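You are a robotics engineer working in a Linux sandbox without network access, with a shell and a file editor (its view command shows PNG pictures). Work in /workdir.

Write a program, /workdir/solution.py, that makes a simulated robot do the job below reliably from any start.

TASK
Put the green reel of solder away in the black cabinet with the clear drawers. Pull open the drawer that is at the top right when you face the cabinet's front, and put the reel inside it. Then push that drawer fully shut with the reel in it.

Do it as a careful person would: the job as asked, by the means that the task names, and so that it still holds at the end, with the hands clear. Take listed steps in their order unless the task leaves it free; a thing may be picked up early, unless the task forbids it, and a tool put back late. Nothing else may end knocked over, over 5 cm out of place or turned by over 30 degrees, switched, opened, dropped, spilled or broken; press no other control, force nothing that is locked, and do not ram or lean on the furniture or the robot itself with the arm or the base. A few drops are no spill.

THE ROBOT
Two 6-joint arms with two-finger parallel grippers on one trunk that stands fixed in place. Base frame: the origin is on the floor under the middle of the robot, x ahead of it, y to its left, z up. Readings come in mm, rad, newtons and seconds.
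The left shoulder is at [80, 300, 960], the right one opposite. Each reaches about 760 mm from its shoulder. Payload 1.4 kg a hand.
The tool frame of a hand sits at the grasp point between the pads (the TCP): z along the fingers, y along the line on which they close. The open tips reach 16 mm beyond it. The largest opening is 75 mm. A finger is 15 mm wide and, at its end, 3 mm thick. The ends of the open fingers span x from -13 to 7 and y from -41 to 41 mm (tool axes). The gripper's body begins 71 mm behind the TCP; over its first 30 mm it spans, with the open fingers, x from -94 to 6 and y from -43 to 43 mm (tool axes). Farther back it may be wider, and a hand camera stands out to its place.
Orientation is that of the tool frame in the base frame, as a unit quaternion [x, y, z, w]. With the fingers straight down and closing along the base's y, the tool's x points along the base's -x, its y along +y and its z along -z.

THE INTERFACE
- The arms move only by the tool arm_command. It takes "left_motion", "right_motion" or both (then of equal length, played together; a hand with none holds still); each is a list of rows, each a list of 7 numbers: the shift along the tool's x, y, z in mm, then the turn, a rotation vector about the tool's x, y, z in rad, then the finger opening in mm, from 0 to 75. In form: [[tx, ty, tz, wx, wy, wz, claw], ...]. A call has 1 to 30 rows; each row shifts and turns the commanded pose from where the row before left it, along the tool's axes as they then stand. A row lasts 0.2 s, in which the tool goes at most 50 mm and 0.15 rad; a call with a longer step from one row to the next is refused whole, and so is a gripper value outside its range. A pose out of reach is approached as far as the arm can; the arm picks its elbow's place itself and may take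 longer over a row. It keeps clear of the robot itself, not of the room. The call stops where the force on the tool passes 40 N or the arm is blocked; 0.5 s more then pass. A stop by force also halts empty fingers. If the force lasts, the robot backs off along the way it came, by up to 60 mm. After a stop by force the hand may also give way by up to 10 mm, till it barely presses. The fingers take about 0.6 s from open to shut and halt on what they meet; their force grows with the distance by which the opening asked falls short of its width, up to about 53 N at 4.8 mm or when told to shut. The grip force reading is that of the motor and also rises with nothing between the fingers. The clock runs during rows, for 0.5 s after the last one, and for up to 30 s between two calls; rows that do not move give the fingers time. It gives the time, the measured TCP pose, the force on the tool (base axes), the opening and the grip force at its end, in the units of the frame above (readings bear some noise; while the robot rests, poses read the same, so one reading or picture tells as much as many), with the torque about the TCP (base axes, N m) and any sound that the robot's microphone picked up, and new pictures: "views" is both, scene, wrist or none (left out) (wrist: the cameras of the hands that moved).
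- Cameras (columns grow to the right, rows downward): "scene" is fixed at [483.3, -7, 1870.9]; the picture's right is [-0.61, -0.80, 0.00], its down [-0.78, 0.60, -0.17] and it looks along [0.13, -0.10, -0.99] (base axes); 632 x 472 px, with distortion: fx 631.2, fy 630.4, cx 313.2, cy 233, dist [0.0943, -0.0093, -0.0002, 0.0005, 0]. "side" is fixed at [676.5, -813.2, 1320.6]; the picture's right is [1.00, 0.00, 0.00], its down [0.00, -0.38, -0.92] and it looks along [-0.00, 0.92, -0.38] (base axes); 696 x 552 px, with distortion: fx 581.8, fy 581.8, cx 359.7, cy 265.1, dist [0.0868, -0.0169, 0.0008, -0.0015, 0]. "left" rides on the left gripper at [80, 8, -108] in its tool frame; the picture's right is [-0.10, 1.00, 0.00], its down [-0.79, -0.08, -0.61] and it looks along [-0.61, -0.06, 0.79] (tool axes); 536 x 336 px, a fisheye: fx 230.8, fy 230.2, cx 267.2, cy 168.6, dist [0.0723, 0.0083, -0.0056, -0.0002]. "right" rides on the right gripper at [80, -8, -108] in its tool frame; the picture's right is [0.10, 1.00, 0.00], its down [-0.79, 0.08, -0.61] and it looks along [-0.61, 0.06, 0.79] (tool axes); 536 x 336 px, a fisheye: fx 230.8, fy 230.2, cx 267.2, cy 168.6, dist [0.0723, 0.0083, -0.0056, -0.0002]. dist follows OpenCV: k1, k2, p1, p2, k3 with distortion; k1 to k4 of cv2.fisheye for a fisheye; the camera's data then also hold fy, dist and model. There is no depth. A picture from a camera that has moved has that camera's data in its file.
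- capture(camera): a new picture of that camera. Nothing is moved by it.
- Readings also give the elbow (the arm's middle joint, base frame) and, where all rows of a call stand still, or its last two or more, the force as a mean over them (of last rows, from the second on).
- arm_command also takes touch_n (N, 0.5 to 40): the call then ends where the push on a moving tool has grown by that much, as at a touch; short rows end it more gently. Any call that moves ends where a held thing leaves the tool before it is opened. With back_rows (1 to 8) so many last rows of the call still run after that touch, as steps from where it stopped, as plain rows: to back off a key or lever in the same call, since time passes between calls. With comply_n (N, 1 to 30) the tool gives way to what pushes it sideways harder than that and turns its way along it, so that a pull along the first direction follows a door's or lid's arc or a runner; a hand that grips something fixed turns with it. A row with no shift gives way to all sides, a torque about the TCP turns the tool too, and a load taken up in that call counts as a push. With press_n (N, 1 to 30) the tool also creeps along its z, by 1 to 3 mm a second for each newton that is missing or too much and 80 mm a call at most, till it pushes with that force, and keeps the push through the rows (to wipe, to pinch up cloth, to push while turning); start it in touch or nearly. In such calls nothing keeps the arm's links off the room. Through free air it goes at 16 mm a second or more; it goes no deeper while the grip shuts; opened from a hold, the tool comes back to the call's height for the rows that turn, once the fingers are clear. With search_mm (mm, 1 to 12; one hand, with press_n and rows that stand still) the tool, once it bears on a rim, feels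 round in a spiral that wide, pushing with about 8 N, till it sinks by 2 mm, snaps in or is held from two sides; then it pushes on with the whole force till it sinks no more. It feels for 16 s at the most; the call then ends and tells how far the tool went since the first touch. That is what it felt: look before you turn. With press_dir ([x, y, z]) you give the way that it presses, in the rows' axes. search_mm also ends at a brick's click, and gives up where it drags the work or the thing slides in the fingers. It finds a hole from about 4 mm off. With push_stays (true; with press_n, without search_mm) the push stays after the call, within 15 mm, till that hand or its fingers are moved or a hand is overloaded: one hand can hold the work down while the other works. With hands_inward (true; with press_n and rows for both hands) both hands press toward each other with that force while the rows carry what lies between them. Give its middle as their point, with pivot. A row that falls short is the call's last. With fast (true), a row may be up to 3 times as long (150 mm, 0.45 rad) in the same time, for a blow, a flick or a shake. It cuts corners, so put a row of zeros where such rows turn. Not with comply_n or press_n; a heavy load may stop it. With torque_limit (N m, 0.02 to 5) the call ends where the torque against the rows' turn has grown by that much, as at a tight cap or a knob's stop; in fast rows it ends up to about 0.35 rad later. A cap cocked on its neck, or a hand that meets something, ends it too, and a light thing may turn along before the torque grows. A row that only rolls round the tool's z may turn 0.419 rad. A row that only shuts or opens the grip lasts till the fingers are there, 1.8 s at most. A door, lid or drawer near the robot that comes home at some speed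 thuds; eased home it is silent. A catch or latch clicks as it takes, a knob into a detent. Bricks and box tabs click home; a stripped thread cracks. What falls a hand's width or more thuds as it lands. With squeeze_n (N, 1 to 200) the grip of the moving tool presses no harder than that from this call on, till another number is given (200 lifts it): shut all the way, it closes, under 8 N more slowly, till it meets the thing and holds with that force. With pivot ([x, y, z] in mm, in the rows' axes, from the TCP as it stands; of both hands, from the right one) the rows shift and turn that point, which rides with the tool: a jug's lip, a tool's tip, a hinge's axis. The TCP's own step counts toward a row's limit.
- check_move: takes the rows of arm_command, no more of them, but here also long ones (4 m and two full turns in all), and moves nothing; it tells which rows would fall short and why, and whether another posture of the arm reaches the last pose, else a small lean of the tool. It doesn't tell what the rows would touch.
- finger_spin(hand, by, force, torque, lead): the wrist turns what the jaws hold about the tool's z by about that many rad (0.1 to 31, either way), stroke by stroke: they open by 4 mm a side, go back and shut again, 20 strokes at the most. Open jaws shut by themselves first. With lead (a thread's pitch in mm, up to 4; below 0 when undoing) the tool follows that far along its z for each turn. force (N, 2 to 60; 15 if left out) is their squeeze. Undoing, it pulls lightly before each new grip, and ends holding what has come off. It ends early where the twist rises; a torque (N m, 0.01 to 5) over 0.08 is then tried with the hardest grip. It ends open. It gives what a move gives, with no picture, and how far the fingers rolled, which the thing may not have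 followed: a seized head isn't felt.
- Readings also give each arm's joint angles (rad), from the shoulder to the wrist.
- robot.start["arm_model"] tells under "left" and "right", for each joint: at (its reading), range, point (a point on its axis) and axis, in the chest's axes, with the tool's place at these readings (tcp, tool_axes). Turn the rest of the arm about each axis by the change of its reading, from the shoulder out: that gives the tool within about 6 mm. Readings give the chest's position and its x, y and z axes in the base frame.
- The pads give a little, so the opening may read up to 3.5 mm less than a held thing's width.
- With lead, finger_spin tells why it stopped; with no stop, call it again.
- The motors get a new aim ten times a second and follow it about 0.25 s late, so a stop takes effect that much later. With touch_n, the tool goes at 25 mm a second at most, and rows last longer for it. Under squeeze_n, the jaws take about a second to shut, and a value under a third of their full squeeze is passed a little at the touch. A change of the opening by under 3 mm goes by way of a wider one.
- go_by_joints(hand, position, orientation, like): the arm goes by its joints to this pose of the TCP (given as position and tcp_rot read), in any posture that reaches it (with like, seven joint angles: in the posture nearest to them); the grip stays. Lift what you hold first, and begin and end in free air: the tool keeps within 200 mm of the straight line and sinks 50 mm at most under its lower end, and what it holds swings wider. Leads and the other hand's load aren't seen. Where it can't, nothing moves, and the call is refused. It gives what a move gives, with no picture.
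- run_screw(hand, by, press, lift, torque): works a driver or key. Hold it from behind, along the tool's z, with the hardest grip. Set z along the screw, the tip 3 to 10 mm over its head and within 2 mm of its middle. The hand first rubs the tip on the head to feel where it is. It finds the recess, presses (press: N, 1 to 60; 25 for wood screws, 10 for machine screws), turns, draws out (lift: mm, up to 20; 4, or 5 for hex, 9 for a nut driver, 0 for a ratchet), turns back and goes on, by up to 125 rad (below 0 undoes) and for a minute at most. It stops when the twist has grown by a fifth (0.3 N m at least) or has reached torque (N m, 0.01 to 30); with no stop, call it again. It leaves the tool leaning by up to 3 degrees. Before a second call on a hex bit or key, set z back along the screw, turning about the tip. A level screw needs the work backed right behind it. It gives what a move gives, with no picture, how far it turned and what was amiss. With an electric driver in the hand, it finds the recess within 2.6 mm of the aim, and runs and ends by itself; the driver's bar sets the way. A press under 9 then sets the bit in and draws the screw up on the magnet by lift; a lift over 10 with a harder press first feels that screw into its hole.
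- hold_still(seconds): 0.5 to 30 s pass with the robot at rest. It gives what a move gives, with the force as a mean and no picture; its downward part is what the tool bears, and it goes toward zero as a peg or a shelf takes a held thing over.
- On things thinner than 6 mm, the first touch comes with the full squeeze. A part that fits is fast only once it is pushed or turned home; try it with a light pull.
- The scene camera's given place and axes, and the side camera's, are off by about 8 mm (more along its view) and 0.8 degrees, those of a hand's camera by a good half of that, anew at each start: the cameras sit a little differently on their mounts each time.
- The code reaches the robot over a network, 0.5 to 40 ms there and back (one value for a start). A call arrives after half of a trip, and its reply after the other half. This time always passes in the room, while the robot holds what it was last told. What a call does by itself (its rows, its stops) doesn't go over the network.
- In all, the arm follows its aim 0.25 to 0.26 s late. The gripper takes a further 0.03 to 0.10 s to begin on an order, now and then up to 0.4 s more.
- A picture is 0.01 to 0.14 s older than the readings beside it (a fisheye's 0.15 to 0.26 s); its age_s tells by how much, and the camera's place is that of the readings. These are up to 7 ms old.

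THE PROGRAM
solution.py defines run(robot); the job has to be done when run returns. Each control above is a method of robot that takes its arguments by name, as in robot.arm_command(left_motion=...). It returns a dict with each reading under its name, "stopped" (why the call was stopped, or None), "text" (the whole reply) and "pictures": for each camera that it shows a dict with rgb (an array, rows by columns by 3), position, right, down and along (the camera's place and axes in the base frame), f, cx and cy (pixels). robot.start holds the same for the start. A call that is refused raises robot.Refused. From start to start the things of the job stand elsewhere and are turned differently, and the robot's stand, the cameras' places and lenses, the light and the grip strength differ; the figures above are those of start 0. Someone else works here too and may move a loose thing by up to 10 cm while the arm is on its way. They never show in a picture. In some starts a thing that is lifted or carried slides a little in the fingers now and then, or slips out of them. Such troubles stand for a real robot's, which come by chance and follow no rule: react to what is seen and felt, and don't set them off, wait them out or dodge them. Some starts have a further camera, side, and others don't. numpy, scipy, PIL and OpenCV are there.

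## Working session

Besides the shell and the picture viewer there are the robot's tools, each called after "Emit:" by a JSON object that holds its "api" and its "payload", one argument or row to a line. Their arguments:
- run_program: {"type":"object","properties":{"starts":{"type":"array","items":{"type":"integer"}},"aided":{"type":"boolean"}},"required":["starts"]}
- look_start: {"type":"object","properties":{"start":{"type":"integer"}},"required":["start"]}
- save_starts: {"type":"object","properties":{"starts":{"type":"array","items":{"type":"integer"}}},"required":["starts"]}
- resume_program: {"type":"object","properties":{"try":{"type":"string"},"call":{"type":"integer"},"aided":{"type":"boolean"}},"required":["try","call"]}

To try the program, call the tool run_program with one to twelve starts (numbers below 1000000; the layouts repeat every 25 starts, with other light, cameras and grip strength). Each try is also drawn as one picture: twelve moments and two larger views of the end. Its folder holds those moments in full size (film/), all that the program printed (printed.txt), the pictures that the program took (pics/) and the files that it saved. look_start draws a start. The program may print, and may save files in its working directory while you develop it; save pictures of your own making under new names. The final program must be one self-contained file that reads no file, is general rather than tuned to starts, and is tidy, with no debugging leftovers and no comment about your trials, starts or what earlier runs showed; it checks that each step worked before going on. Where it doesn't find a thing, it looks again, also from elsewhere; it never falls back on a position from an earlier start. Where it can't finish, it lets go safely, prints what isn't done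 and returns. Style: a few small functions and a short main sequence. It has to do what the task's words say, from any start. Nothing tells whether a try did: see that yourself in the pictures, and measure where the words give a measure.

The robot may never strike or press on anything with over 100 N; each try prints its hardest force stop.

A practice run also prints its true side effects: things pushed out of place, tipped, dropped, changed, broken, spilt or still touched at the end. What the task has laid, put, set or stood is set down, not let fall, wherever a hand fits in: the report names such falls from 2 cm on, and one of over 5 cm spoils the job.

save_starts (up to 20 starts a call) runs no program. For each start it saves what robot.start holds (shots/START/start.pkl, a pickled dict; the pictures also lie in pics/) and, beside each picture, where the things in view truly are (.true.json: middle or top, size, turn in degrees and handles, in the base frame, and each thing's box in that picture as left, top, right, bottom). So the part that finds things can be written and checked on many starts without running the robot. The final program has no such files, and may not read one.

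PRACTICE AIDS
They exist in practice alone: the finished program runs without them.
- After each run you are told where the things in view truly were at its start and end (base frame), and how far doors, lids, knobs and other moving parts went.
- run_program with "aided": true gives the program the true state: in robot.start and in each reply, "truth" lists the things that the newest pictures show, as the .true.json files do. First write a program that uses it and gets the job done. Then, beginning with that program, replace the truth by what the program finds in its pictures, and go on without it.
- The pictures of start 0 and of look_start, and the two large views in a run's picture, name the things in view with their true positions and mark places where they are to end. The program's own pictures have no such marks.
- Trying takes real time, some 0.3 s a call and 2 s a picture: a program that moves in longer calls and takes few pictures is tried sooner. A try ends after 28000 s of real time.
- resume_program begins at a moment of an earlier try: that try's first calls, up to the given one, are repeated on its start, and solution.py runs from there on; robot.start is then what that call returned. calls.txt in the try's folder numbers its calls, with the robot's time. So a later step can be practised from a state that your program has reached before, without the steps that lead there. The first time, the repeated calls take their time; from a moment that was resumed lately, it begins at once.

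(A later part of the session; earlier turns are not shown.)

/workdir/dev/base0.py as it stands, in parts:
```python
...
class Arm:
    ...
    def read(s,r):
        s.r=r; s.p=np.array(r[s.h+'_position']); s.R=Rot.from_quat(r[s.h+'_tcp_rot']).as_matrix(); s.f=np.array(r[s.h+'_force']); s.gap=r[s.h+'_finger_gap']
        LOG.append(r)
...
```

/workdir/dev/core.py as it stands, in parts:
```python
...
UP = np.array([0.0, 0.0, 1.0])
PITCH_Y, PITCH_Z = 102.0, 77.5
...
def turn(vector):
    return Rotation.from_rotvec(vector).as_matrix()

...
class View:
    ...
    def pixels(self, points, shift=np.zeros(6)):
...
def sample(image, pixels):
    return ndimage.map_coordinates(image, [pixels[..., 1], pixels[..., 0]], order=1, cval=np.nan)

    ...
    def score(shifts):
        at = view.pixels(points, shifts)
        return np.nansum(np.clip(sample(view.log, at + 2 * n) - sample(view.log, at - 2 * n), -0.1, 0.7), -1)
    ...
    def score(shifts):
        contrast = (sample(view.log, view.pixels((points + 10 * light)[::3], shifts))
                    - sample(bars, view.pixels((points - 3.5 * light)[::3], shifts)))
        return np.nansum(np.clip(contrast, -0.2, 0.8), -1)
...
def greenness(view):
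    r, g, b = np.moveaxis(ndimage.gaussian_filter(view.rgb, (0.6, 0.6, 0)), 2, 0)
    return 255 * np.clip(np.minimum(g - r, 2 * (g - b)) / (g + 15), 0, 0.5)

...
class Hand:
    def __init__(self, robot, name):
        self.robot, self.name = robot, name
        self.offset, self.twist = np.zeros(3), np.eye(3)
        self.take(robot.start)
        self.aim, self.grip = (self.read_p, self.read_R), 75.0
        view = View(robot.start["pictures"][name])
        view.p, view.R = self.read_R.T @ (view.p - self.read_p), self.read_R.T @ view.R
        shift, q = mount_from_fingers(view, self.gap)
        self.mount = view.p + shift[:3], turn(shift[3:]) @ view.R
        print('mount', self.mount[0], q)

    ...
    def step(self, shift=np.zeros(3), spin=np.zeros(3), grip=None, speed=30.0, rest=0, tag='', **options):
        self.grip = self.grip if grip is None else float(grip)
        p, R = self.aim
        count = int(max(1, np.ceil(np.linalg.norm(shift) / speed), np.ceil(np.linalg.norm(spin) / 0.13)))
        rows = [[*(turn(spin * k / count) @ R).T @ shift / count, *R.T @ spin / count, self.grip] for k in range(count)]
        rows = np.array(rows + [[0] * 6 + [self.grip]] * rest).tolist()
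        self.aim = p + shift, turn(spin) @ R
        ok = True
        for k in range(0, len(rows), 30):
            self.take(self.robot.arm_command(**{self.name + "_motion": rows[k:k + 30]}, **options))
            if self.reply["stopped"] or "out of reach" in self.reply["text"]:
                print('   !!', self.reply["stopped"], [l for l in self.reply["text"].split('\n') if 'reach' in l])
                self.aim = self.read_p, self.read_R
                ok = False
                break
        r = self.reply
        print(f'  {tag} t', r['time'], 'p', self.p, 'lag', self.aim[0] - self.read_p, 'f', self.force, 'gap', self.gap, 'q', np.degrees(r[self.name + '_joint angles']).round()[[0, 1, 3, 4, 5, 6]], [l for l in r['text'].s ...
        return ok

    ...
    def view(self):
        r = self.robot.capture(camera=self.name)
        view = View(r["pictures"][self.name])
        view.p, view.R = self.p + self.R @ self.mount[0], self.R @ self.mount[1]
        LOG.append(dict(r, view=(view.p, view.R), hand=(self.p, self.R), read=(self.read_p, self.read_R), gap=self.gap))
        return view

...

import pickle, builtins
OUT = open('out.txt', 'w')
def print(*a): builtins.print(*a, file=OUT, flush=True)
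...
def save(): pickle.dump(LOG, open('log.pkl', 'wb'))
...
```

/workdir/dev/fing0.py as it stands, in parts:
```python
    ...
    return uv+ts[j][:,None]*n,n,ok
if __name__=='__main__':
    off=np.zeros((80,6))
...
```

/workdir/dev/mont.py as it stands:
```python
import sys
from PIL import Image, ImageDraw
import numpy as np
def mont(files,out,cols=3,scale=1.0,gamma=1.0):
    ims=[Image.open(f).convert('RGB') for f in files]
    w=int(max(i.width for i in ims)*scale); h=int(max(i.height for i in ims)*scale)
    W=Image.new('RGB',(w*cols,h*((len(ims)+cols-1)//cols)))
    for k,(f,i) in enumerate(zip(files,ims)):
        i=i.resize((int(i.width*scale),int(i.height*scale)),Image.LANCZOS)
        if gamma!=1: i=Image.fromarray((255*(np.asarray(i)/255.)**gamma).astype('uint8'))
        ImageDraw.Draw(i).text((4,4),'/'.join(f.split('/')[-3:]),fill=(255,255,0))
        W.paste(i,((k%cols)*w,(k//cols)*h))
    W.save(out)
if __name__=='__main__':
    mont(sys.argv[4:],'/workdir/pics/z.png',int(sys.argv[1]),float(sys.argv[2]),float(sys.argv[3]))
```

View /workdir/pics/z.png

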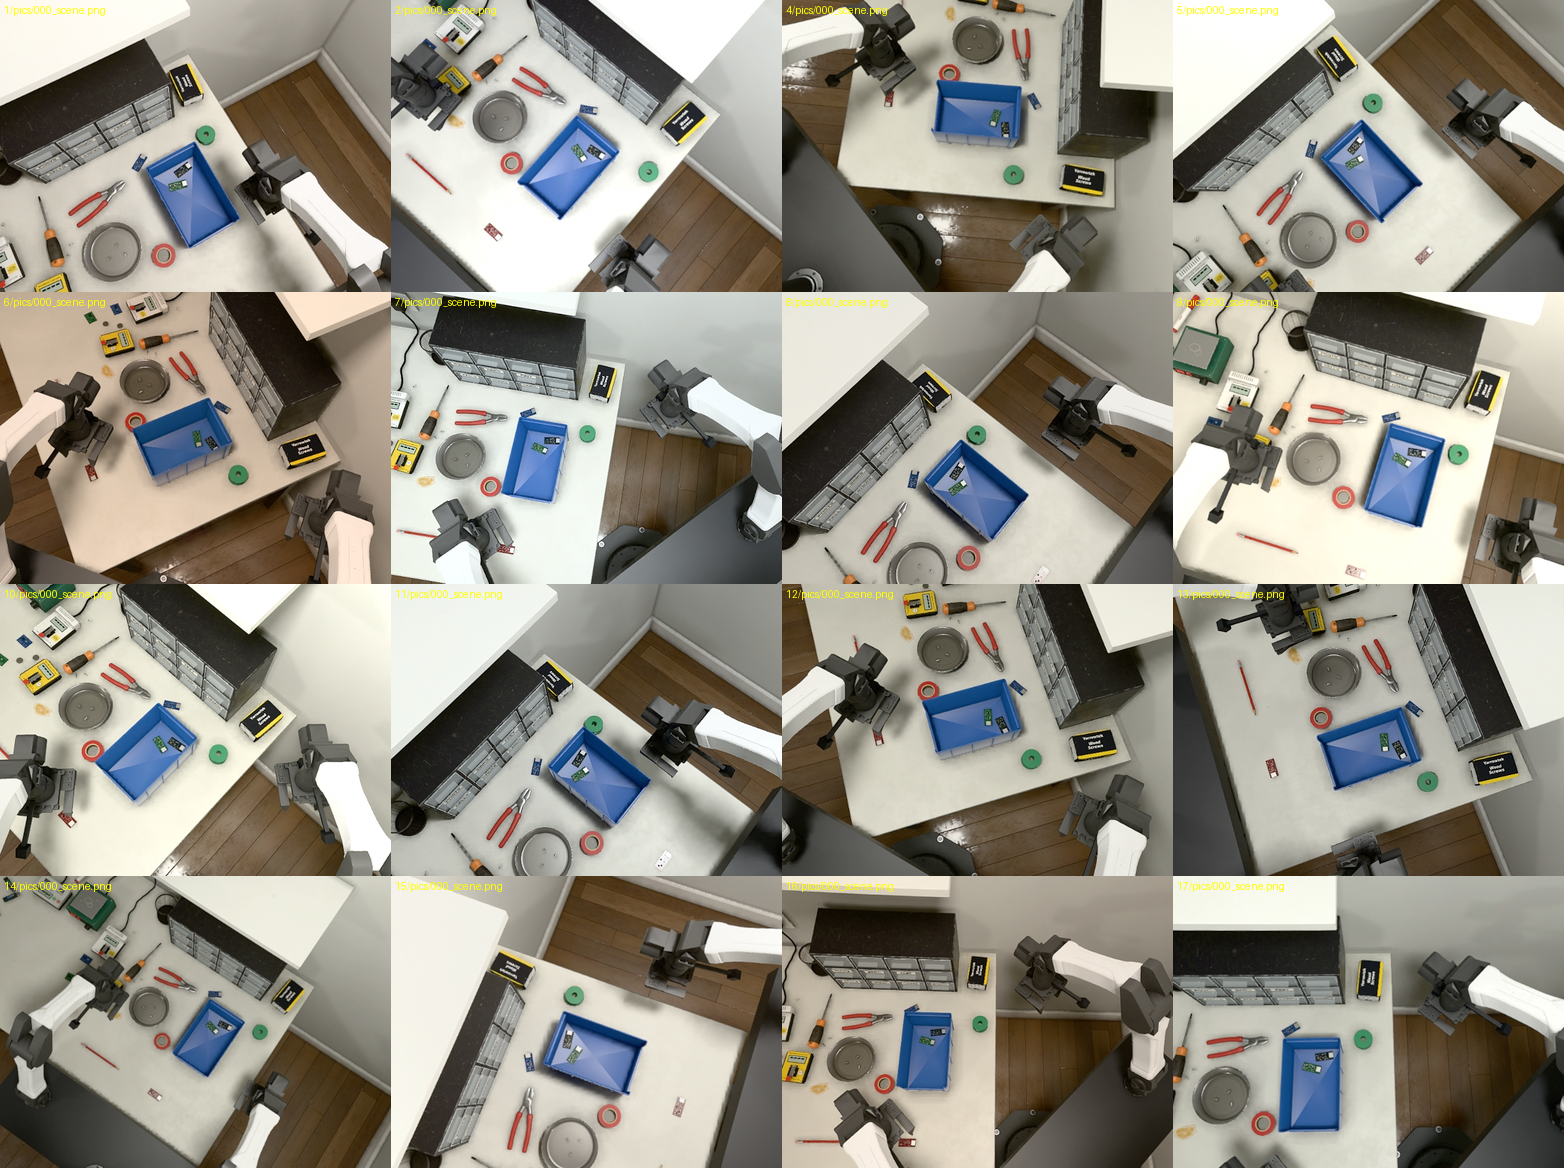

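```bash
cd /workdir; cat > dev/scene0.py <<'E'
import sys,pickle,json,time,os,glob
src=open('/workdir/dev/core.py').read().split('import pickle, builtins')[0]
exec(src)
TABLE_Z=740.; CAB_TOP=43.; FRONT_Z=935.5
def refine(score, trials, spread, rounds=8):
    rng = np.random.default_rng(0)
    for k in range(rounds):
        best = trials[np.argsort(-score(trials))[:30]]
        trials = np.r_[best, np.repeat(best, 12, 0) + rng.normal(size=(360, len(spread))) * spread * 0.6 ** k]
    return best[0]

def find_cabinet(view):
    columns = np.arange(4) * PITCH_Y
    lid = [([0, y + dy, -z], [x, y + dy, CAB_TOP]) for y in columns for dy in (-30, 30) for x, z in ((12, 15), (45, 90))]
    bars = [([0, y + side * 30, -z], [0, y + side * PITCH_Y / 2, -z]) for y in columns for side in (1, -1) for z in (-10, 15, 65, 90, 145, 170)]
    darkest = ndimage.gaussian_filter(ndimage.minimum_filter(view.log, 3), 1)
    smooth = ndimage.gaussian_filter(view.log, 1.5)
    def contrast(pairs, poses):
        points = np.einsum("nij,kpj->pnki", turn(poses[:, 2:] * UP), np.array(pairs, float)) + np.c_[poses[:, :2], np.full(len(poses), FRONT_Z)][:, None]
        light, dark = view.pixels(points)
        return sample(smooth, light) - sample(smooth if pairs is not bars else darkest, dark)
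    def rough(poses): return np.nansum(np.clip(contrast(lid, poses), -0.3, 1.0) - 0.5, 1)
    def fine(poses): return 2 * rough(poses) + np.nansum(np.clip(contrast(bars, poses), -0.2, 0.8) - 0.3, 1)
    places = np.mgrid[300:1000:12, -700:700:12].reshape(2, -1).T.astype(float)
    trials = []
    for yaw in np.radians(np.arange(-90, 91, 3)):
        poses = np.c_[places, np.full(len(places), yaw)]
        trials.append(poses[np.argsort(-rough(poses))[:100]])
    best = refine(fine, np.concatenate(trials), np.array([6, 6, 0.02]))
    return best, fine(best[None])[0]
if __name__=='__main__':
  for s in map(int,sys.argv[1:]):
    st=pickle.load(open(f'/workdir/shots/{s}/start.pkl','rb'))
    T={t['name']:t for t in json.load(open(f'/workdir/shots/{s}/pics/000_scene.true.json'))['things']}
    t=T['top right small parts cabinet drawer']; yaw=np.arctan2(-t['axis'][1],-t['axis'][0]); A=turn(yaw*UP); O=np.array(t['handles'][0])+A@[10,0,-5.5]
    t0=time.time(); b,sc=find_cabinet(View(st['pictures']['scene']))
    print(s,(A.T@[*(b[:2]-O[:2]),0]).round()[:2],np.degrees(b[2]-yaw).round(1),round(sc,1),round(time.time()-t0,1))
E
python3 dev/scene0.py $(seq 0 19) > /tmp/a.txt & python3 dev/scene0.py $(seq 20 39) > /tmp/b.txt; wait; paste /tmp/a.txt /tmp/b.txt
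```

```text
0 [ 17. -14.] 1.0 39.6 2.8	20 [6. 5.] 0.4 40.0 4.4
1 [ 7. 10.] -0.5 40.0 2.2	21 [10. 18.] 0.4 31.0 2.5
2 [  2. -18.] 0.0 32.4 2.4	22 [18.  5.] 0.7 37.0 2.2
3 [-5. -8.] -0.1 35.2 2.1	23 [ -4. -21.] -0.4 24.1 2.1
4 [-14.  -2.] 0.4 21.4 1.9	24 [-4. 24.] -0.2 35.0 1.8
5 [ 1. -3.] 1.5 39.8 1.8	25 [ 2. -2.] 1.4 40.0 1.8
6 [-14. -15.] -0.3 30.4 1.8	26 [  5. -12.] 0.4 40.0 1.8
7 [-0.  2.] 0.8 39.1 1.8	27 [-13.  -1.] -0.4 35.3 1.8
8 [11.  3.] 0.9 40.0 1.8	28 [-16. -21.] -0.4 28.8 1.8
9 [17. -8.] 0.6 40.0 1.8	29 [   4. -106.] 0.9 16.6 1.7
10 [-32.  17.] -0.1 35.1 1.7	30 [11. -4.] 1.4 37.0 2.0
11 [  2. -26.] -0.5 40.0 1.8	31 [ -1. -26.] -1.0 28.4 2.4
12 [ -7. -23.] -1.0 30.5 1.8	32 [ 12. -22.] 0.8 35.6 2.3
13 [ 1. -6.] 0.2 38.4 1.8	33 [-16.   7.] -0.9 40.0 1.8
14 [ 3. 19.] 0.7 37.0 1.8	34 [-360. -165.] -90.1 7.3 1.7
15 [  9. -17.] -0.0 38.6 1.8	35 [-8.  3.] -0.8 30.4 1.9
16 [-21.   6.] -0.0 39.2 1.9	36 [11. 11.] 0.4 35.2 1.9
17 [-14.   3.] 0.3 36.6 2.1	37 [1. 7.] 0.5 34.0 1.8
18 [13. 16.] 1.5 40.0 1.9	38 [9. 9.] 1.2 40.0 1.8
19 [-2. 19.] 1.0 36.0 1.8	39 [-36.  20.] -0.1 39.8 1.8
```

```bash
cd /workdir; python3 dev/mont.py 3 0.82 0.8 $(for s in 29 34 4 23 39 10; do echo shots/$s/pics/000_scene.png; done)
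```

```text
(no output)
```

View /workdir/pics/z.png

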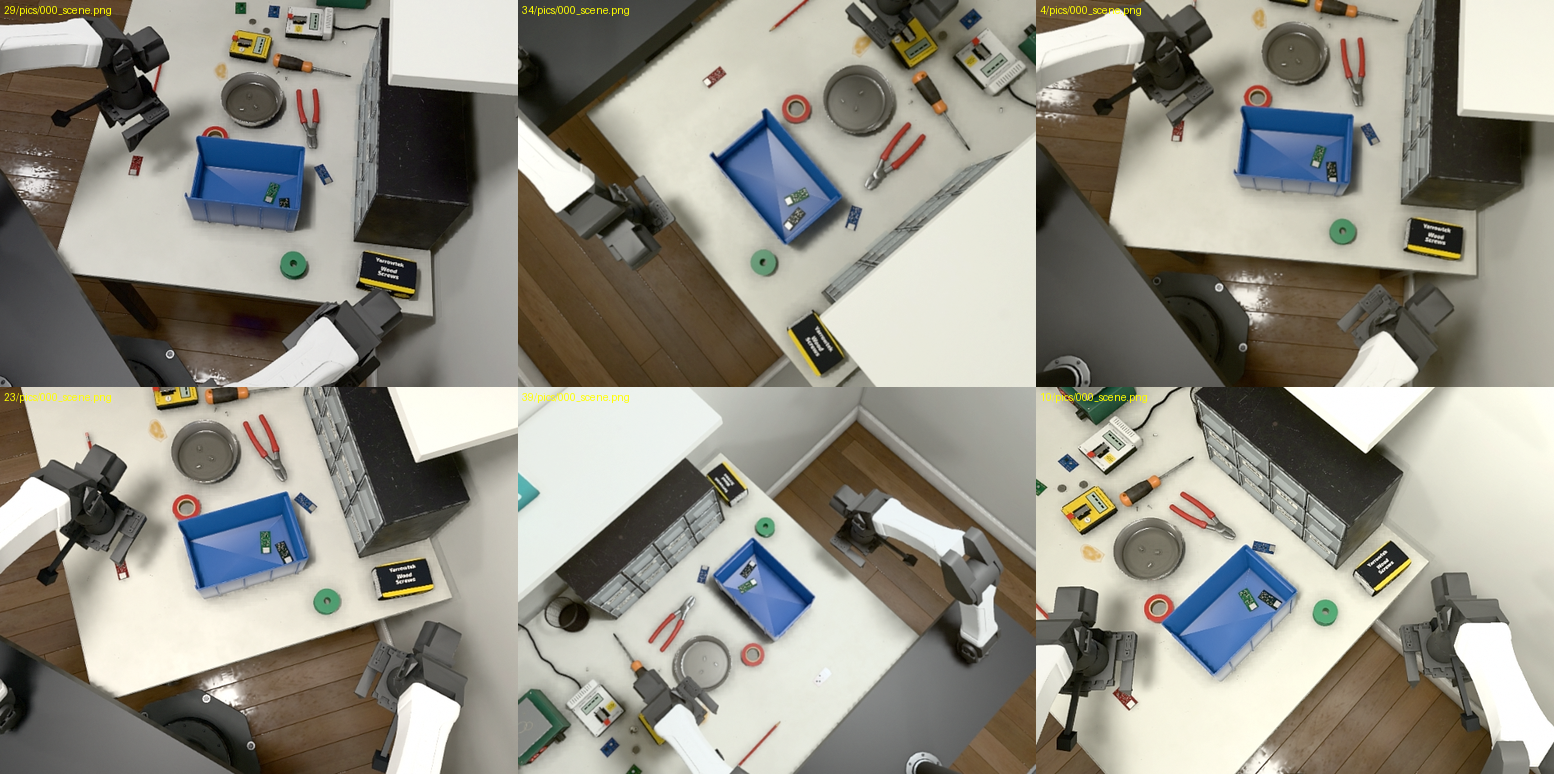

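Emit:
{"api": "save_starts", "payload": {
  "starts": [40,41,42,43,44,45,46,47,48,49,50,51,52,53,54,55,56,57,58,59]
}}

```text
shots/40: start.pkl, pics/000_scene.true.json, pics/000_right.true.json, pics/000_left.true.json, pics/000_side.true.json
shots/41: start.pkl, pics/000_scene.true.json, pics/000_right.true.json, pics/000_left.true.json, pics/000_side.true.json
shots/42: start.pkl, pics/000_scene.true.json, pics/000_right.true.json, pics/000_left.true.json, pics/000_side.true.json
shots/43: start.pkl, pics/000_scene.true.json, pics/000_right.true.json, pics/000_left.true.json, pics/000_side.true.json
shots/44: start.pkl, pics/000_scene.true.json, pics/000_right.true.json, pics/000_left.true.json, pics/000_side.true.json
shots/45: start.pkl, pics/000_scene.true.json, pics/000_right.true.json, pics/000_left.true.json, pics/000_side.true.json
shots/46: start.pkl, pics/000_scene.true.json, pics/000_right.true.json, pics/000_left.true.json, pics/000_side.true.json
shots/47: start.pkl, pics/000_scene.true.json, pics/000_right.true.json, pics/000_left.true.json, pics/000_side.true.json
shots/48: start.pkl, pics/000_scene.true.json, pics/000_right.true.json, pics/000_left.true.json, pics/000_side.true.json
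shots/49: start.pkl, pics/000_scene.true.json, pics/000_right.true.json, pics/000_left.true.json, pics/000_side.true.json
shots/50: start.pkl, pics/000_scene.true.json, pics/000_right.true.json, pics/000_left.true.json, pics/000_side.true.json
shots/51: start.pkl, pics/000_scene.true.json, pics/000_right.true.json, pics/000_left.true.json, pics/000_side.true.json
shots/52: start.pkl, pics/000_scene.true.json, pics/000_right.true.json, pics/000_left.true.json, pics/000_side.true.json
shots/53: start.pkl, pics/000_scene.true.json, pics/000_right.true.json, pics/000_left.true.json, pics/000_side.true.json
shots/54: start.pkl, pics/000_scene.true.json, pics/000_right.true.json, pics/000_left.true.json, pics/000_side.true.json
shots/55: start.pkl, pics/000_scene.true.json, pics/000_right.true.json, pics/000_left.true.json, pics/000_side.true.json
shots/56: start.pkl, pics/000_scene.true.json, pics/000_right.true.json, pics/000_left.true.json, pics/000_side.true.json
shots/57: start.pkl, pics/000_scene.true.json, pics/000_right.true.json, pics/000_left.true.json, pics/000_side.true.json
shots/58: start.pkl, pics/000_scene.true.json, pics/000_right.true.json, pics/000_left.true.json, pics/000_side.true.json
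shots/59: start.pkl, pics/000_scene.true.json, pics/000_right.true.json, pics/000_left.true.json, pics/000_side.true.json
```

Emit:
{"api": "save_starts", "payload": {
  "starts": [60,61,62,63,64,65,66,67,68,69,70,71,72,73,74,75,76,77,78,79]
}}

```text
shots/60: start.pkl, pics/000_scene.true.json, pics/000_right.true.json, pics/000_left.true.json, pics/000_side.true.json
shots/61: start.pkl, pics/000_scene.true.json, pics/000_right.true.json, pics/000_left.true.json, pics/000_side.true.json
shots/62: start.pkl, pics/000_scene.true.json, pics/000_right.true.json, pics/000_left.true.json, pics/000_side.true.json
shots/63: start.pkl, pics/000_scene.true.json, pics/000_right.true.json, pics/000_left.true.json, pics/000_side.true.json
shots/64: start.pkl, pics/000_scene.true.json, pics/000_right.true.json, pics/000_left.true.json, pics/000_side.true.json
shots/65: start.pkl, pics/000_scene.true.json, pics/000_right.true.json, pics/000_left.true.json, pics/000_side.true.json
shots/66: start.pkl, pics/000_scene.true.json, pics/000_right.true.json, pics/000_left.true.json, pics/000_side.true.json
shots/67: start.pkl, pics/000_scene.true.json, pics/000_right.true.json, pics/000_left.true.json, pics/000_side.true.json
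shots/68: start.pkl, pics/000_scene.true.json, pics/000_right.true.json, pics/000_left.true.json, pics/000_side.true.json
shots/69: start.pkl, pics/000_scene.true.json, pics/000_right.true.json, pics/000_left.true.json, pics/000_side.true.json
shots/70: start.pkl, pics/000_scene.true.json, pics/000_right.true.json, pics/000_left.true.json, pics/000_side.true.json
shots/71: start.pkl, pics/000_scene.true.json, pics/000_right.true.json, pics/000_left.true.json, pics/000_side.true.json
shots/72: start.pkl, pics/000_scene.true.json, pics/000_right.true.json, pics/000_left.true.json, pics/000_side.true.json
shots/73: start.pkl, pics/000_scene.true.json, pics/000_right.true.json, pics/000_left.true.json, pics/000_side.true.json
shots/74: start.pkl, pics/000_scene.true.json, pics/000_right.true.json, pics/000_left.true.json, pics/000_side.true.json
shots/75: start.pkl, pics/000_scene.true.json, pics/000_right.true.json, pics/000_left.true.json, pics/000_side.true.json
shots/76: start.pkl, pics/000_scene.true.json, pics/000_right.true.json, pics/000_left.true.json, pics/000_side.true.json
shots/77: start.pkl, pics/000_scene.true.json, pics/000_right.true.json, pics/000_left.true.json, pics/000_side.true.json
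shots/78: start.pkl, pics/000_scene.true.json, pics/000_right.true.json, pics/000_left.true.json, pics/000_side.true.json
shots/79: start.pkl, pics/000_scene.true.json, pics/000_right.true.json, pics/000_left.true.json, pics/000_side.true.json
```

Emit:
{"api": "save_starts", "payload": {
  "starts": [80,81,82,83,84,85,86,87,88,89,90,91,92,93,94,95,96,97,98,99]
}}

```text
shots/80: start.pkl, pics/000_scene.true.json, pics/000_right.true.json, pics/000_left.true.json, pics/000_side.true.json
shots/81: start.pkl, pics/000_scene.true.json, pics/000_right.true.json, pics/000_left.true.json, pics/000_side.true.json
shots/82: start.pkl, pics/000_scene.true.json, pics/000_right.true.json, pics/000_left.true.json, pics/000_side.true.json
shots/83: start.pkl, pics/000_scene.true.json, pics/000_right.true.json, pics/000_left.true.json, pics/000_side.true.json
shots/84: start.pkl, pics/000_scene.true.json, pics/000_right.true.json, pics/000_left.true.json, pics/000_side.true.json
shots/85: start.pkl, pics/000_scene.true.json, pics/000_right.true.json, pics/000_left.true.json, pics/000_side.true.json
shots/86: start.pkl, pics/000_scene.true.json, pics/000_right.true.json, pics/000_left.true.json, pics/000_side.true.json
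shots/87: start.pkl, pics/000_scene.true.json, pics/000_right.true.json, pics/000_left.true.json, pics/000_side.true.json
shots/88: start.pkl, pics/000_scene.true.json, pics/000_right.true.json, pics/000_left.true.json, pics/000_side.true.json
shots/89: start.pkl, pics/000_scene.true.json, pics/000_right.true.json, pics/000_left.true.json, pics/000_side.true.json
shots/90: start.pkl, pics/000_scene.true.json, pics/000_right.true.json, pics/000_left.true.json, pics/000_side.true.json
shots/91: start.pkl, pics/000_scene.true.json, pics/000_right.true.json, pics/000_left.true.json, pics/000_side.true.json
shots/92: start.pkl, pics/000_scene.true.json, pics/000_right.true.json, pics/000_left.true.json, pics/000_side.true.json
shots/93: start.pkl, pics/000_scene.true.json, pics/000_right.true.json, pics/000_left.true.json, pics/000_side.true.json
shots/94: start.pkl, pics/000_scene.true.json, pics/000_right.true.json, pics/000_left.true.json, pics/000_side.true.json
shots/95: start.pkl, pics/000_scene.true.json, pics/000_right.true.json, pics/000_left.true.json, pics/000_side.true.json
shots/96: start.pkl, pics/000_scene.true.json, pics/000_right.true.json, pics/000_left.true.json, pics/000_side.true.json
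shots/97: start.pkl, pics/000_scene.true.json, pics/000_right.true.json, pics/000_left.true.json, pics/000_side.true.json
shots/98: start.pkl, pics/000_scene.true.json, pics/000_right.true.json, pics/000_left.true.json, pics/000_side.true.json
shots/99: start.pkl, pics/000_scene.true.json, pics/000_right.true.json, pics/000_left.true.json, pics/000_side.true.json
```

```bash
cd /workdir; cat > dev/scene1.py <<'E'
import sys,pickle,json,time,os,glob
src=open('/workdir/dev/core.py').read().split('import pickle, builtins')[0]
exec(src)
CELL=3.0
BENCH=np.moveaxis(np.mgrid[200:1000:CELL,-600:600:CELL],0,2)
def from_above(view,image,z):
    return np.nan_to_num(sample(image, view.pixels(np.dstack([BENCH,np.full(BENCH.shape[:2],z)]))))
def spot_reel(view,z):
    green=from_above(view,greenness(view),z)
    r=np.hypot(*np.mgrid[-48:49:CELL,-48:49:CELL])
    disc,ring=(r>12)&(r<26),(r>36)&(r<48)
    match=cv2.filter2D(green,-1,disc/disc.sum()-ring/ring.sum())
    i=np.unravel_index(match.argmax(),match.shape)
    rest=match*(np.linalg.norm(BENCH-BENCH[i],axis=2)>60)
    return BENCH[i],match[i],rest.max()
def find_bin(view,z):
    r,g,b=np.moveaxis(ndimage.gaussian_filter(view.rgb,(1,1,0)),2,0)
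    blue=ndimage.binary_fill_holes(b-r>0.25*b+5).astype(float)
    both=(from_above(view,blue,z)>.5)&(from_above(view,blue,z+125)>.5)
    labels,n=ndimage.label(ndimage.binary_opening(both,iterations=3))
    if not n: return None
    big=labels==np.argmax(np.bincount(labels[labels>0]))
    return cv2.minAreaRect(BENCH[big].astype(np.float32))
np.set_printoptions(precision=1,suppress=True,linewidth=200)
for s in range(100):
    st=pickle.load(open(f'/workdir/shots/{s}/start.pkl','rb'))
    T={t['name']:t for t in json.load(open(f'/workdir/shots/{s}/pics/000_scene.true.json'))['things']}
    v=View(st['pictures']['scene'])
    p,a,b=spot_reel(v,764); e=p-T['solder reel']['centre'][:2]
    c,sz,ang=find_bin(v,740); eb=np.array(c)-T['parts bin']['centre'][:2]
    print(s,e,round(a),round(b),'|',eb-e,np.sort(sz).round(),round((ang-T['parts bin']['yaw']+45)%90-45))
E
python3 dev/scene1.py | paste - - | column -t -s$'\t'
```

```text
bash: column: command not found
Traceback (most recent call last):
  File "/workdir/dev/scene1.py", line 30, in <module>
    c,sz,ang=find_bin(v,740); eb=np.array(c)-T['parts bin']['centre'][:2]
                                             ~^^^^^^^^^^^^^
KeyError: 'parts bin'
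```

```bash
cd /workdir; sed -i "s|    v=View(st\['pictures'\]\['scene'\])|    for f in glob.glob(f'/workdir/shots/{s%25}/pics/*.true.json'):\n        for t in json.load(open(f))['things']: T.setdefault(t['name'],t)\n    v=View(st['pictures']['scene'])|" dev/scene1.py; python3 dev/scene1.py | paste - - 
```

```text
0 [ 18. -19.] 118 17 | [-1.  6.] [156. 234.] 0	1 [ 5. 13.] 120 21 | [ 3. -1.] [150. 228.] 0Traceback (most recent call last):
  File "/workdir/dev/scene1.py", line 32, in <module>
    c,sz,ang=find_bin(v,740); eb=np.array(c)-T['parts bin']['centre'][:2]
                                             ~^^^^^^^^^^^^^
KeyError: 'parts bin'
```

```bash
cd /workdir; python3 - <<'E'
import json,glob
for s in (0,2,3,5,27):
    print(s,sorted({t['name'] for f in glob.glob(f'shots/{s}/pics/*.true.json') for t in json.load(open(f))['things']}))
E
sed -i "s|    v=View(st\['pictures'\]\['scene'\])|    T.setdefault('parts bin',dict(centre=[0,0],yaw=0))\n    v=View(st['pictures']['scene'])|" dev/scene1.py; python3 dev/scene1.py | paste - - 
```

```text
0 ["cell charger's contact clip", 'cell tester', "cell tester's contact clip", 'cross screwdriver', 'insulating tape', 'parts bin', 'pencil', 'pliers', 'rechargeable cell', 'small circuit board', 'solder reel', 'steel parts dish', "tester's TEST key", 'top right small parts cabinet drawer']
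2 ["cell charger's contact clip", 'cell tester', "cell tester's contact clip", 'cross screwdriver', 'insulating tape', 'pencil', 'pliers', 'rechargeable cell', 'small circuit board', 'solder reel', 'steel parts dish', "tester's TEST key", 'top right small parts cabinet drawer', 'top right small parts cabinet drawer inside']
3 ['bottom right small parts cabinet drawer', 'box of wood screws', 'insulating tape', 'middle right small parts cabinet drawer', 'parts bin', 'pencil', 'pliers', 'small circuit board', 'solder reel', 'steel parts dish', "tester's TEST key", 'top right small parts cabinet drawer', 'top right small parts cabinet drawer inside', 'used adapter board']
5 ["cell charger's contact clip", 'cell tester', "cell tester's contact clip", 'cross screwdriver', 'insulating tape', 'parts bin', 'pencil', 'pliers', 'rechargeable cell', 'small circuit board', 'solder reel', 'steel parts dish', "tester's TEST key", 'top right small parts cabinet drawer']
27 ["cell charger's contact clip", 'cell tester', "cell tester's contact clip", 'cross screwdriver', 'insulating tape', 'pencil', 'pliers', 'rechargeable cell', 'small circuit board', 'solder reel', 'steel parts dish', "tester's TEST key", 'top right small parts cabinet drawer', 'top right small parts cabinet drawer inside']
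0 [ 18. -19.] 118 17 | [-1.  6.] [156. 234.] 0	1 [ 5. 13.] 120 21 | [ 3. -1.] [150. 228.] 0
2 [  2. -17.] 113 47 | [543.  -47.5] [147. 234.] 0	3 [-12.  -2.] 119 24 | [ 4.8 -0.3] [151. 233.] 0
4 [-3. 13.] 115 25 | [11.5  6.5] [119. 233.] 0	5 [-3. -2.] 116 19 | [ 0.5 -0.5] [153. 231.] 0
6 [-13.   1.] 121 38 | [14.   9.5] [112. 227.] 0	7 [-8.  5.] 115 30 | [14.3 -7.3] [136. 252.] 0
8 [8. 8.] 119 25 | [543. -59.] [138. 228.] 0	9 [13. -7.] 115 80 | [542.5 -48.3] [151. 227.] -1
10 [-8. 36.] 124 30 | [9.8 5.2] [123. 231.] 0	11 [  2. -26.] 116 28 | [  3.  -20.5] [177. 228.] 0
12 [-18.  -8.] 125 33 | [13.8  7.2] [123. 231.] 0	13 [-10.  -8.] 120 33 | [544.4 -44.4] [147. 235.] -2
14 [-3. 19.] 122 80 | [543.5 -50.5] [147. 231.] 0	15 [  7. -19.] 98 12 | [544.  -45.5] [153. 234.] 0
16 [-16.  22.] 122 28 | [ 9.5 -7. ] [134. 235.] 0	17 [-5.  9.] 123 25 | [2.2 2.2] [142. 233.] 0
18 [19. 14.] 110 20 | [  8.5 -30. ] [168. 255.] 0	19 [12. 17.] 125 30 | [10. -8.] [148. 255.] 0
20 [2. 6.] 109 17 | [543.  -49.5] [153. 228.] 0	21 [ 9. 17.] 109 22 | [3.5 3. ] [138. 231.] 0
22 [12. -2.] 121 26 | [  6.3 -10.7] [142. 225.] 0	23 [-11.  -9.] 124 29 | [10.5  6. ] [121. 231.] 0
24 [-10.  31.] 124 19 | [  4.5 -11. ] [132. 231.] 0	25 [ 6. -1.] 120 23 | [0.5 1.5] [159. 231.] 0
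26 [ 5. -8.] 117 19 | [ 3.  -2.5] [147. 228.] 0	27 [-16.   1.] 119 25 | [559.5 -46. ] [132. 255.] 0
28 [-21.   1.] 125 48 | [10.8  8.7] [117. 229.] 0	29 [ 3. -2.] 125 50 | [13.7  9. ] [128. 234.] -1
30 [ 6. -2.] 124 23 | [3.5 5.5] [159. 225.] 0	31 [-13. -11.] 108 33 | [13.3  4.3] [127. 231.] -1
32 [ -5. -25.] 108 15 | [2.3 0.2] [146. 229.] 0	33 [-16.  11.] 125 28 | [546. -47.] [156. 228.] 0
34 [-11.  11.] 85 53 | [4.  1.5] [147. 234.] 0	35 [4. 9.] 125 45 | [16.5  1.5] [119. 246.] 0
36 [ 5. 13.] 104 56 | [ 4.5 -1. ] [150. 231.] 0	37 [9. 4.] 125 26 | [11.5 -7. ] [155. 244.] 0
38 [ 5. 10.] 113 23 | [ 1.5 -2. ] [150. 231.] 0	39 [-39.  25.] 113 74 | [ 6.5 -9.5] [141. 225.] 0
40 [-17.  -7.] 122 82 | [7. 0.] [150. 228.] 0	41 [-13.   4.] 119 41 | [15.5 -2.5] [123. 246.] 0
42 [-8.  0.] 122 30 | [ 9.  -4.5] [138. 235.] 0	43 [-5. -4.] 122 75 | [22.   4.5] [159. 246.] 0
44 [-12.  14.] 109 31 | [  8.5 -11. ] [151. 240.] 0	45 [5. 9.] 116 24 | [15.   2.7] [156. 255.] 1
46 [-21.  26.] 122 17 | [ 8.  -1.5] [147. 228.] 0	47 [ 12. -14.] 124 44 | [20.5  0.5] [123. 255.] 0
48 [7. 3.] 123 29 | [16.5  1.5] [127. 238.] 0	49 [-4.  4.] 115 22 | [-0.   2.5] [147. 234.] 0
50 [-12.   8.] 91 12 | [5.  1.5] [147. 228.] 0	51 [ -4. -17.] 125 87 | [0. 2.] [150. 234.] 0
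52 [-13.  -2.] 90 11 | [ 9.  -0.5] [147. 222.] 0	53 [12.  4.] 123 29 | [ 9.3 -6.3] [140. 235.] 0
54 [-9. 16.] 108 19 | [ 4. -7.] [148. 229.] 0	55 [ 6. 16.] 117 23 | [ 2.  -3.5] [147. 228.] 0
56 [8. 7.] 122 26 | [ 8.  -8.5] [142. 240.] 0	57 [-8.  8.] 96 21 | [12.8  9.2] [119. 231.] 0
58 [-13.  -1.] 112 71 | [4.5 1.5] [153. 231.] 0	59 [7. 2.] 117 75 | [557.5 -47. ] [156. 237.] 0
60 [16. -9.] 120 23 | [ 9.8 -0.8] [136. 248.] 0	61 [2. 7.] 102 19 | [ 4.5 -2.5] [147. 231.] 0
62 [-3. -2.] 117 19 | [-3.5 -1.6] [149. 232.] 1	63 [ 8. 19.] 117 23 | [ 1.5 -0.5] [159. 225.] 0
64 [18. -5.] 122 21 | [0.5 1. ] [144. 231.] 0	65 [22. -7.] 92 21 | [4.  7.5] [129. 228.] 0
66 [-4. -2.] 124 38 | [10.6 13.2] [114. 233.] 1	67 [ 16. -12.] 124 27 | [10.5  7.5] [123. 233.] 0
68 [10. -4.] 106 47 | [6.4 2.6] [152. 229.] -1	69 [15. 20.] 120 23 | [ 7.2 -9.8] [140. 236.] 1
70 [-7.  9.] 99 60 | [544.5 -48. ] [150. 231.] 0	71 [ -6. -13.] 120 21 | [ 2.1 -2. ] [144. 232.] -1
72 [-9. -8.] 122 31 | [10.8 -9.3] [146. 233.] 0	73 [-8. 15.] 102 22 | [ 2.3 -5.3] [144. 227.] 0
74 [ 2. 37.] 124 27 | [ 3. -8.] [144. 228.] 0	75 [9. 5.] 122 27 | [0.5 0. ] [150. 231.] 0
76 [-4.  7.] 103 7 | [  3. -13.] [132. 234.] 0	77 [17.  1.] 105 40 | [539.9 -49.1] [149. 231.] 1
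78 [ 3. 19.] 125 25 | [16. 11.] [119. 233.] 0	79 [ 6. 28.] 115 30 | [12.2  5.7] [127. 231.] 0
80 [ 0. -5.] 121 24 | [2.  2.5] [147. 234.] 0	81 [-31.   4.] 111 44 | [9.5 0.5] [127. 229.] 0
82 [  1. -16.] 124 30 | [13.5  7. ] [112. 227.] 0	83 [-4. -1.] 119 27 | [1.5 0. ] [150. 231.] 0
84 [-5. -7.] 112 19 | [2.5 4.5] [153. 231.] 0	85 [-8. -9.] 121 42 | [17.3 -2.3] [123. 244.] 0
86 [-10. -11.] 122 69 | [3.  0.5] [153. 228.] 0	87 [-12.  -2.] 122 52 | [16.  -5.5] [134. 252.] 0
88 [-1. -8.] 91 29 | [547.5 -49. ] [150. 231.] 0	89 [-6.  7.] 125 59 | [556.6 -50.4] [155. 249.] 1
90 [-14.  17.] 108 32 | [544.  -45.5] [135. 234.] 0	91 [8. 1.] 123 33 | [12.5 -8.5] [157. 233.] 0
92 [10.  9.] 122 24 | [ 5.3 -8.6] [154. 237.] 1	93 [-2.  5.] 115 24 | [2.5 7.5] [129. 231.] 0
94 [-18.  -7.] 124 43 | [11.5  5.5] [119. 229.] 0	95 [ 5. -9.] 120 21 | [0. 2.] [162. 228.] 0
96 [12. 14.] 122 26 | [ 2.1 -8.2] [146. 225.] -2	97 [-9.  4.] 121 32 | [ 9.7 -4.9] [144. 238.] 1
98 [4. 3.] 126 42 | [22.7  6.6] [116. 257.] -1	99 [-19.  -8.] 112 85 | [3. 1.] [150. 234.] 0
```

```bash
cd /workdir; python3 - <<'E'
import pickle,numpy as np,json
from PIL import Image
from scipy import ndimage
rows=[]
for s in (6,82,66,18,98,51):
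    st=pickle.load(open(f'shots/{s}/start.pkl','rb')); im=st['pictures']['scene']['rgb'].astype(float)
    r,g,b=np.moveaxis(ndimage.gaussian_filter(im/np.percentile(im,75,axis=(0,1))*200,(1,1,0)),2,0)
    bl=(b-r)/(b+20)
    rows.append(np.vstack([im,np.dstack([np.clip(bl*600,0,255),(bl>.1)*255,(bl>.25)*255])]))
Image.fromarray(np.hstack([r[::1,::1] for r in rows[:3]]).astype('uint8')).resize((1422,708)).save('pics/z.png')
E
```

```text
(no output)
```

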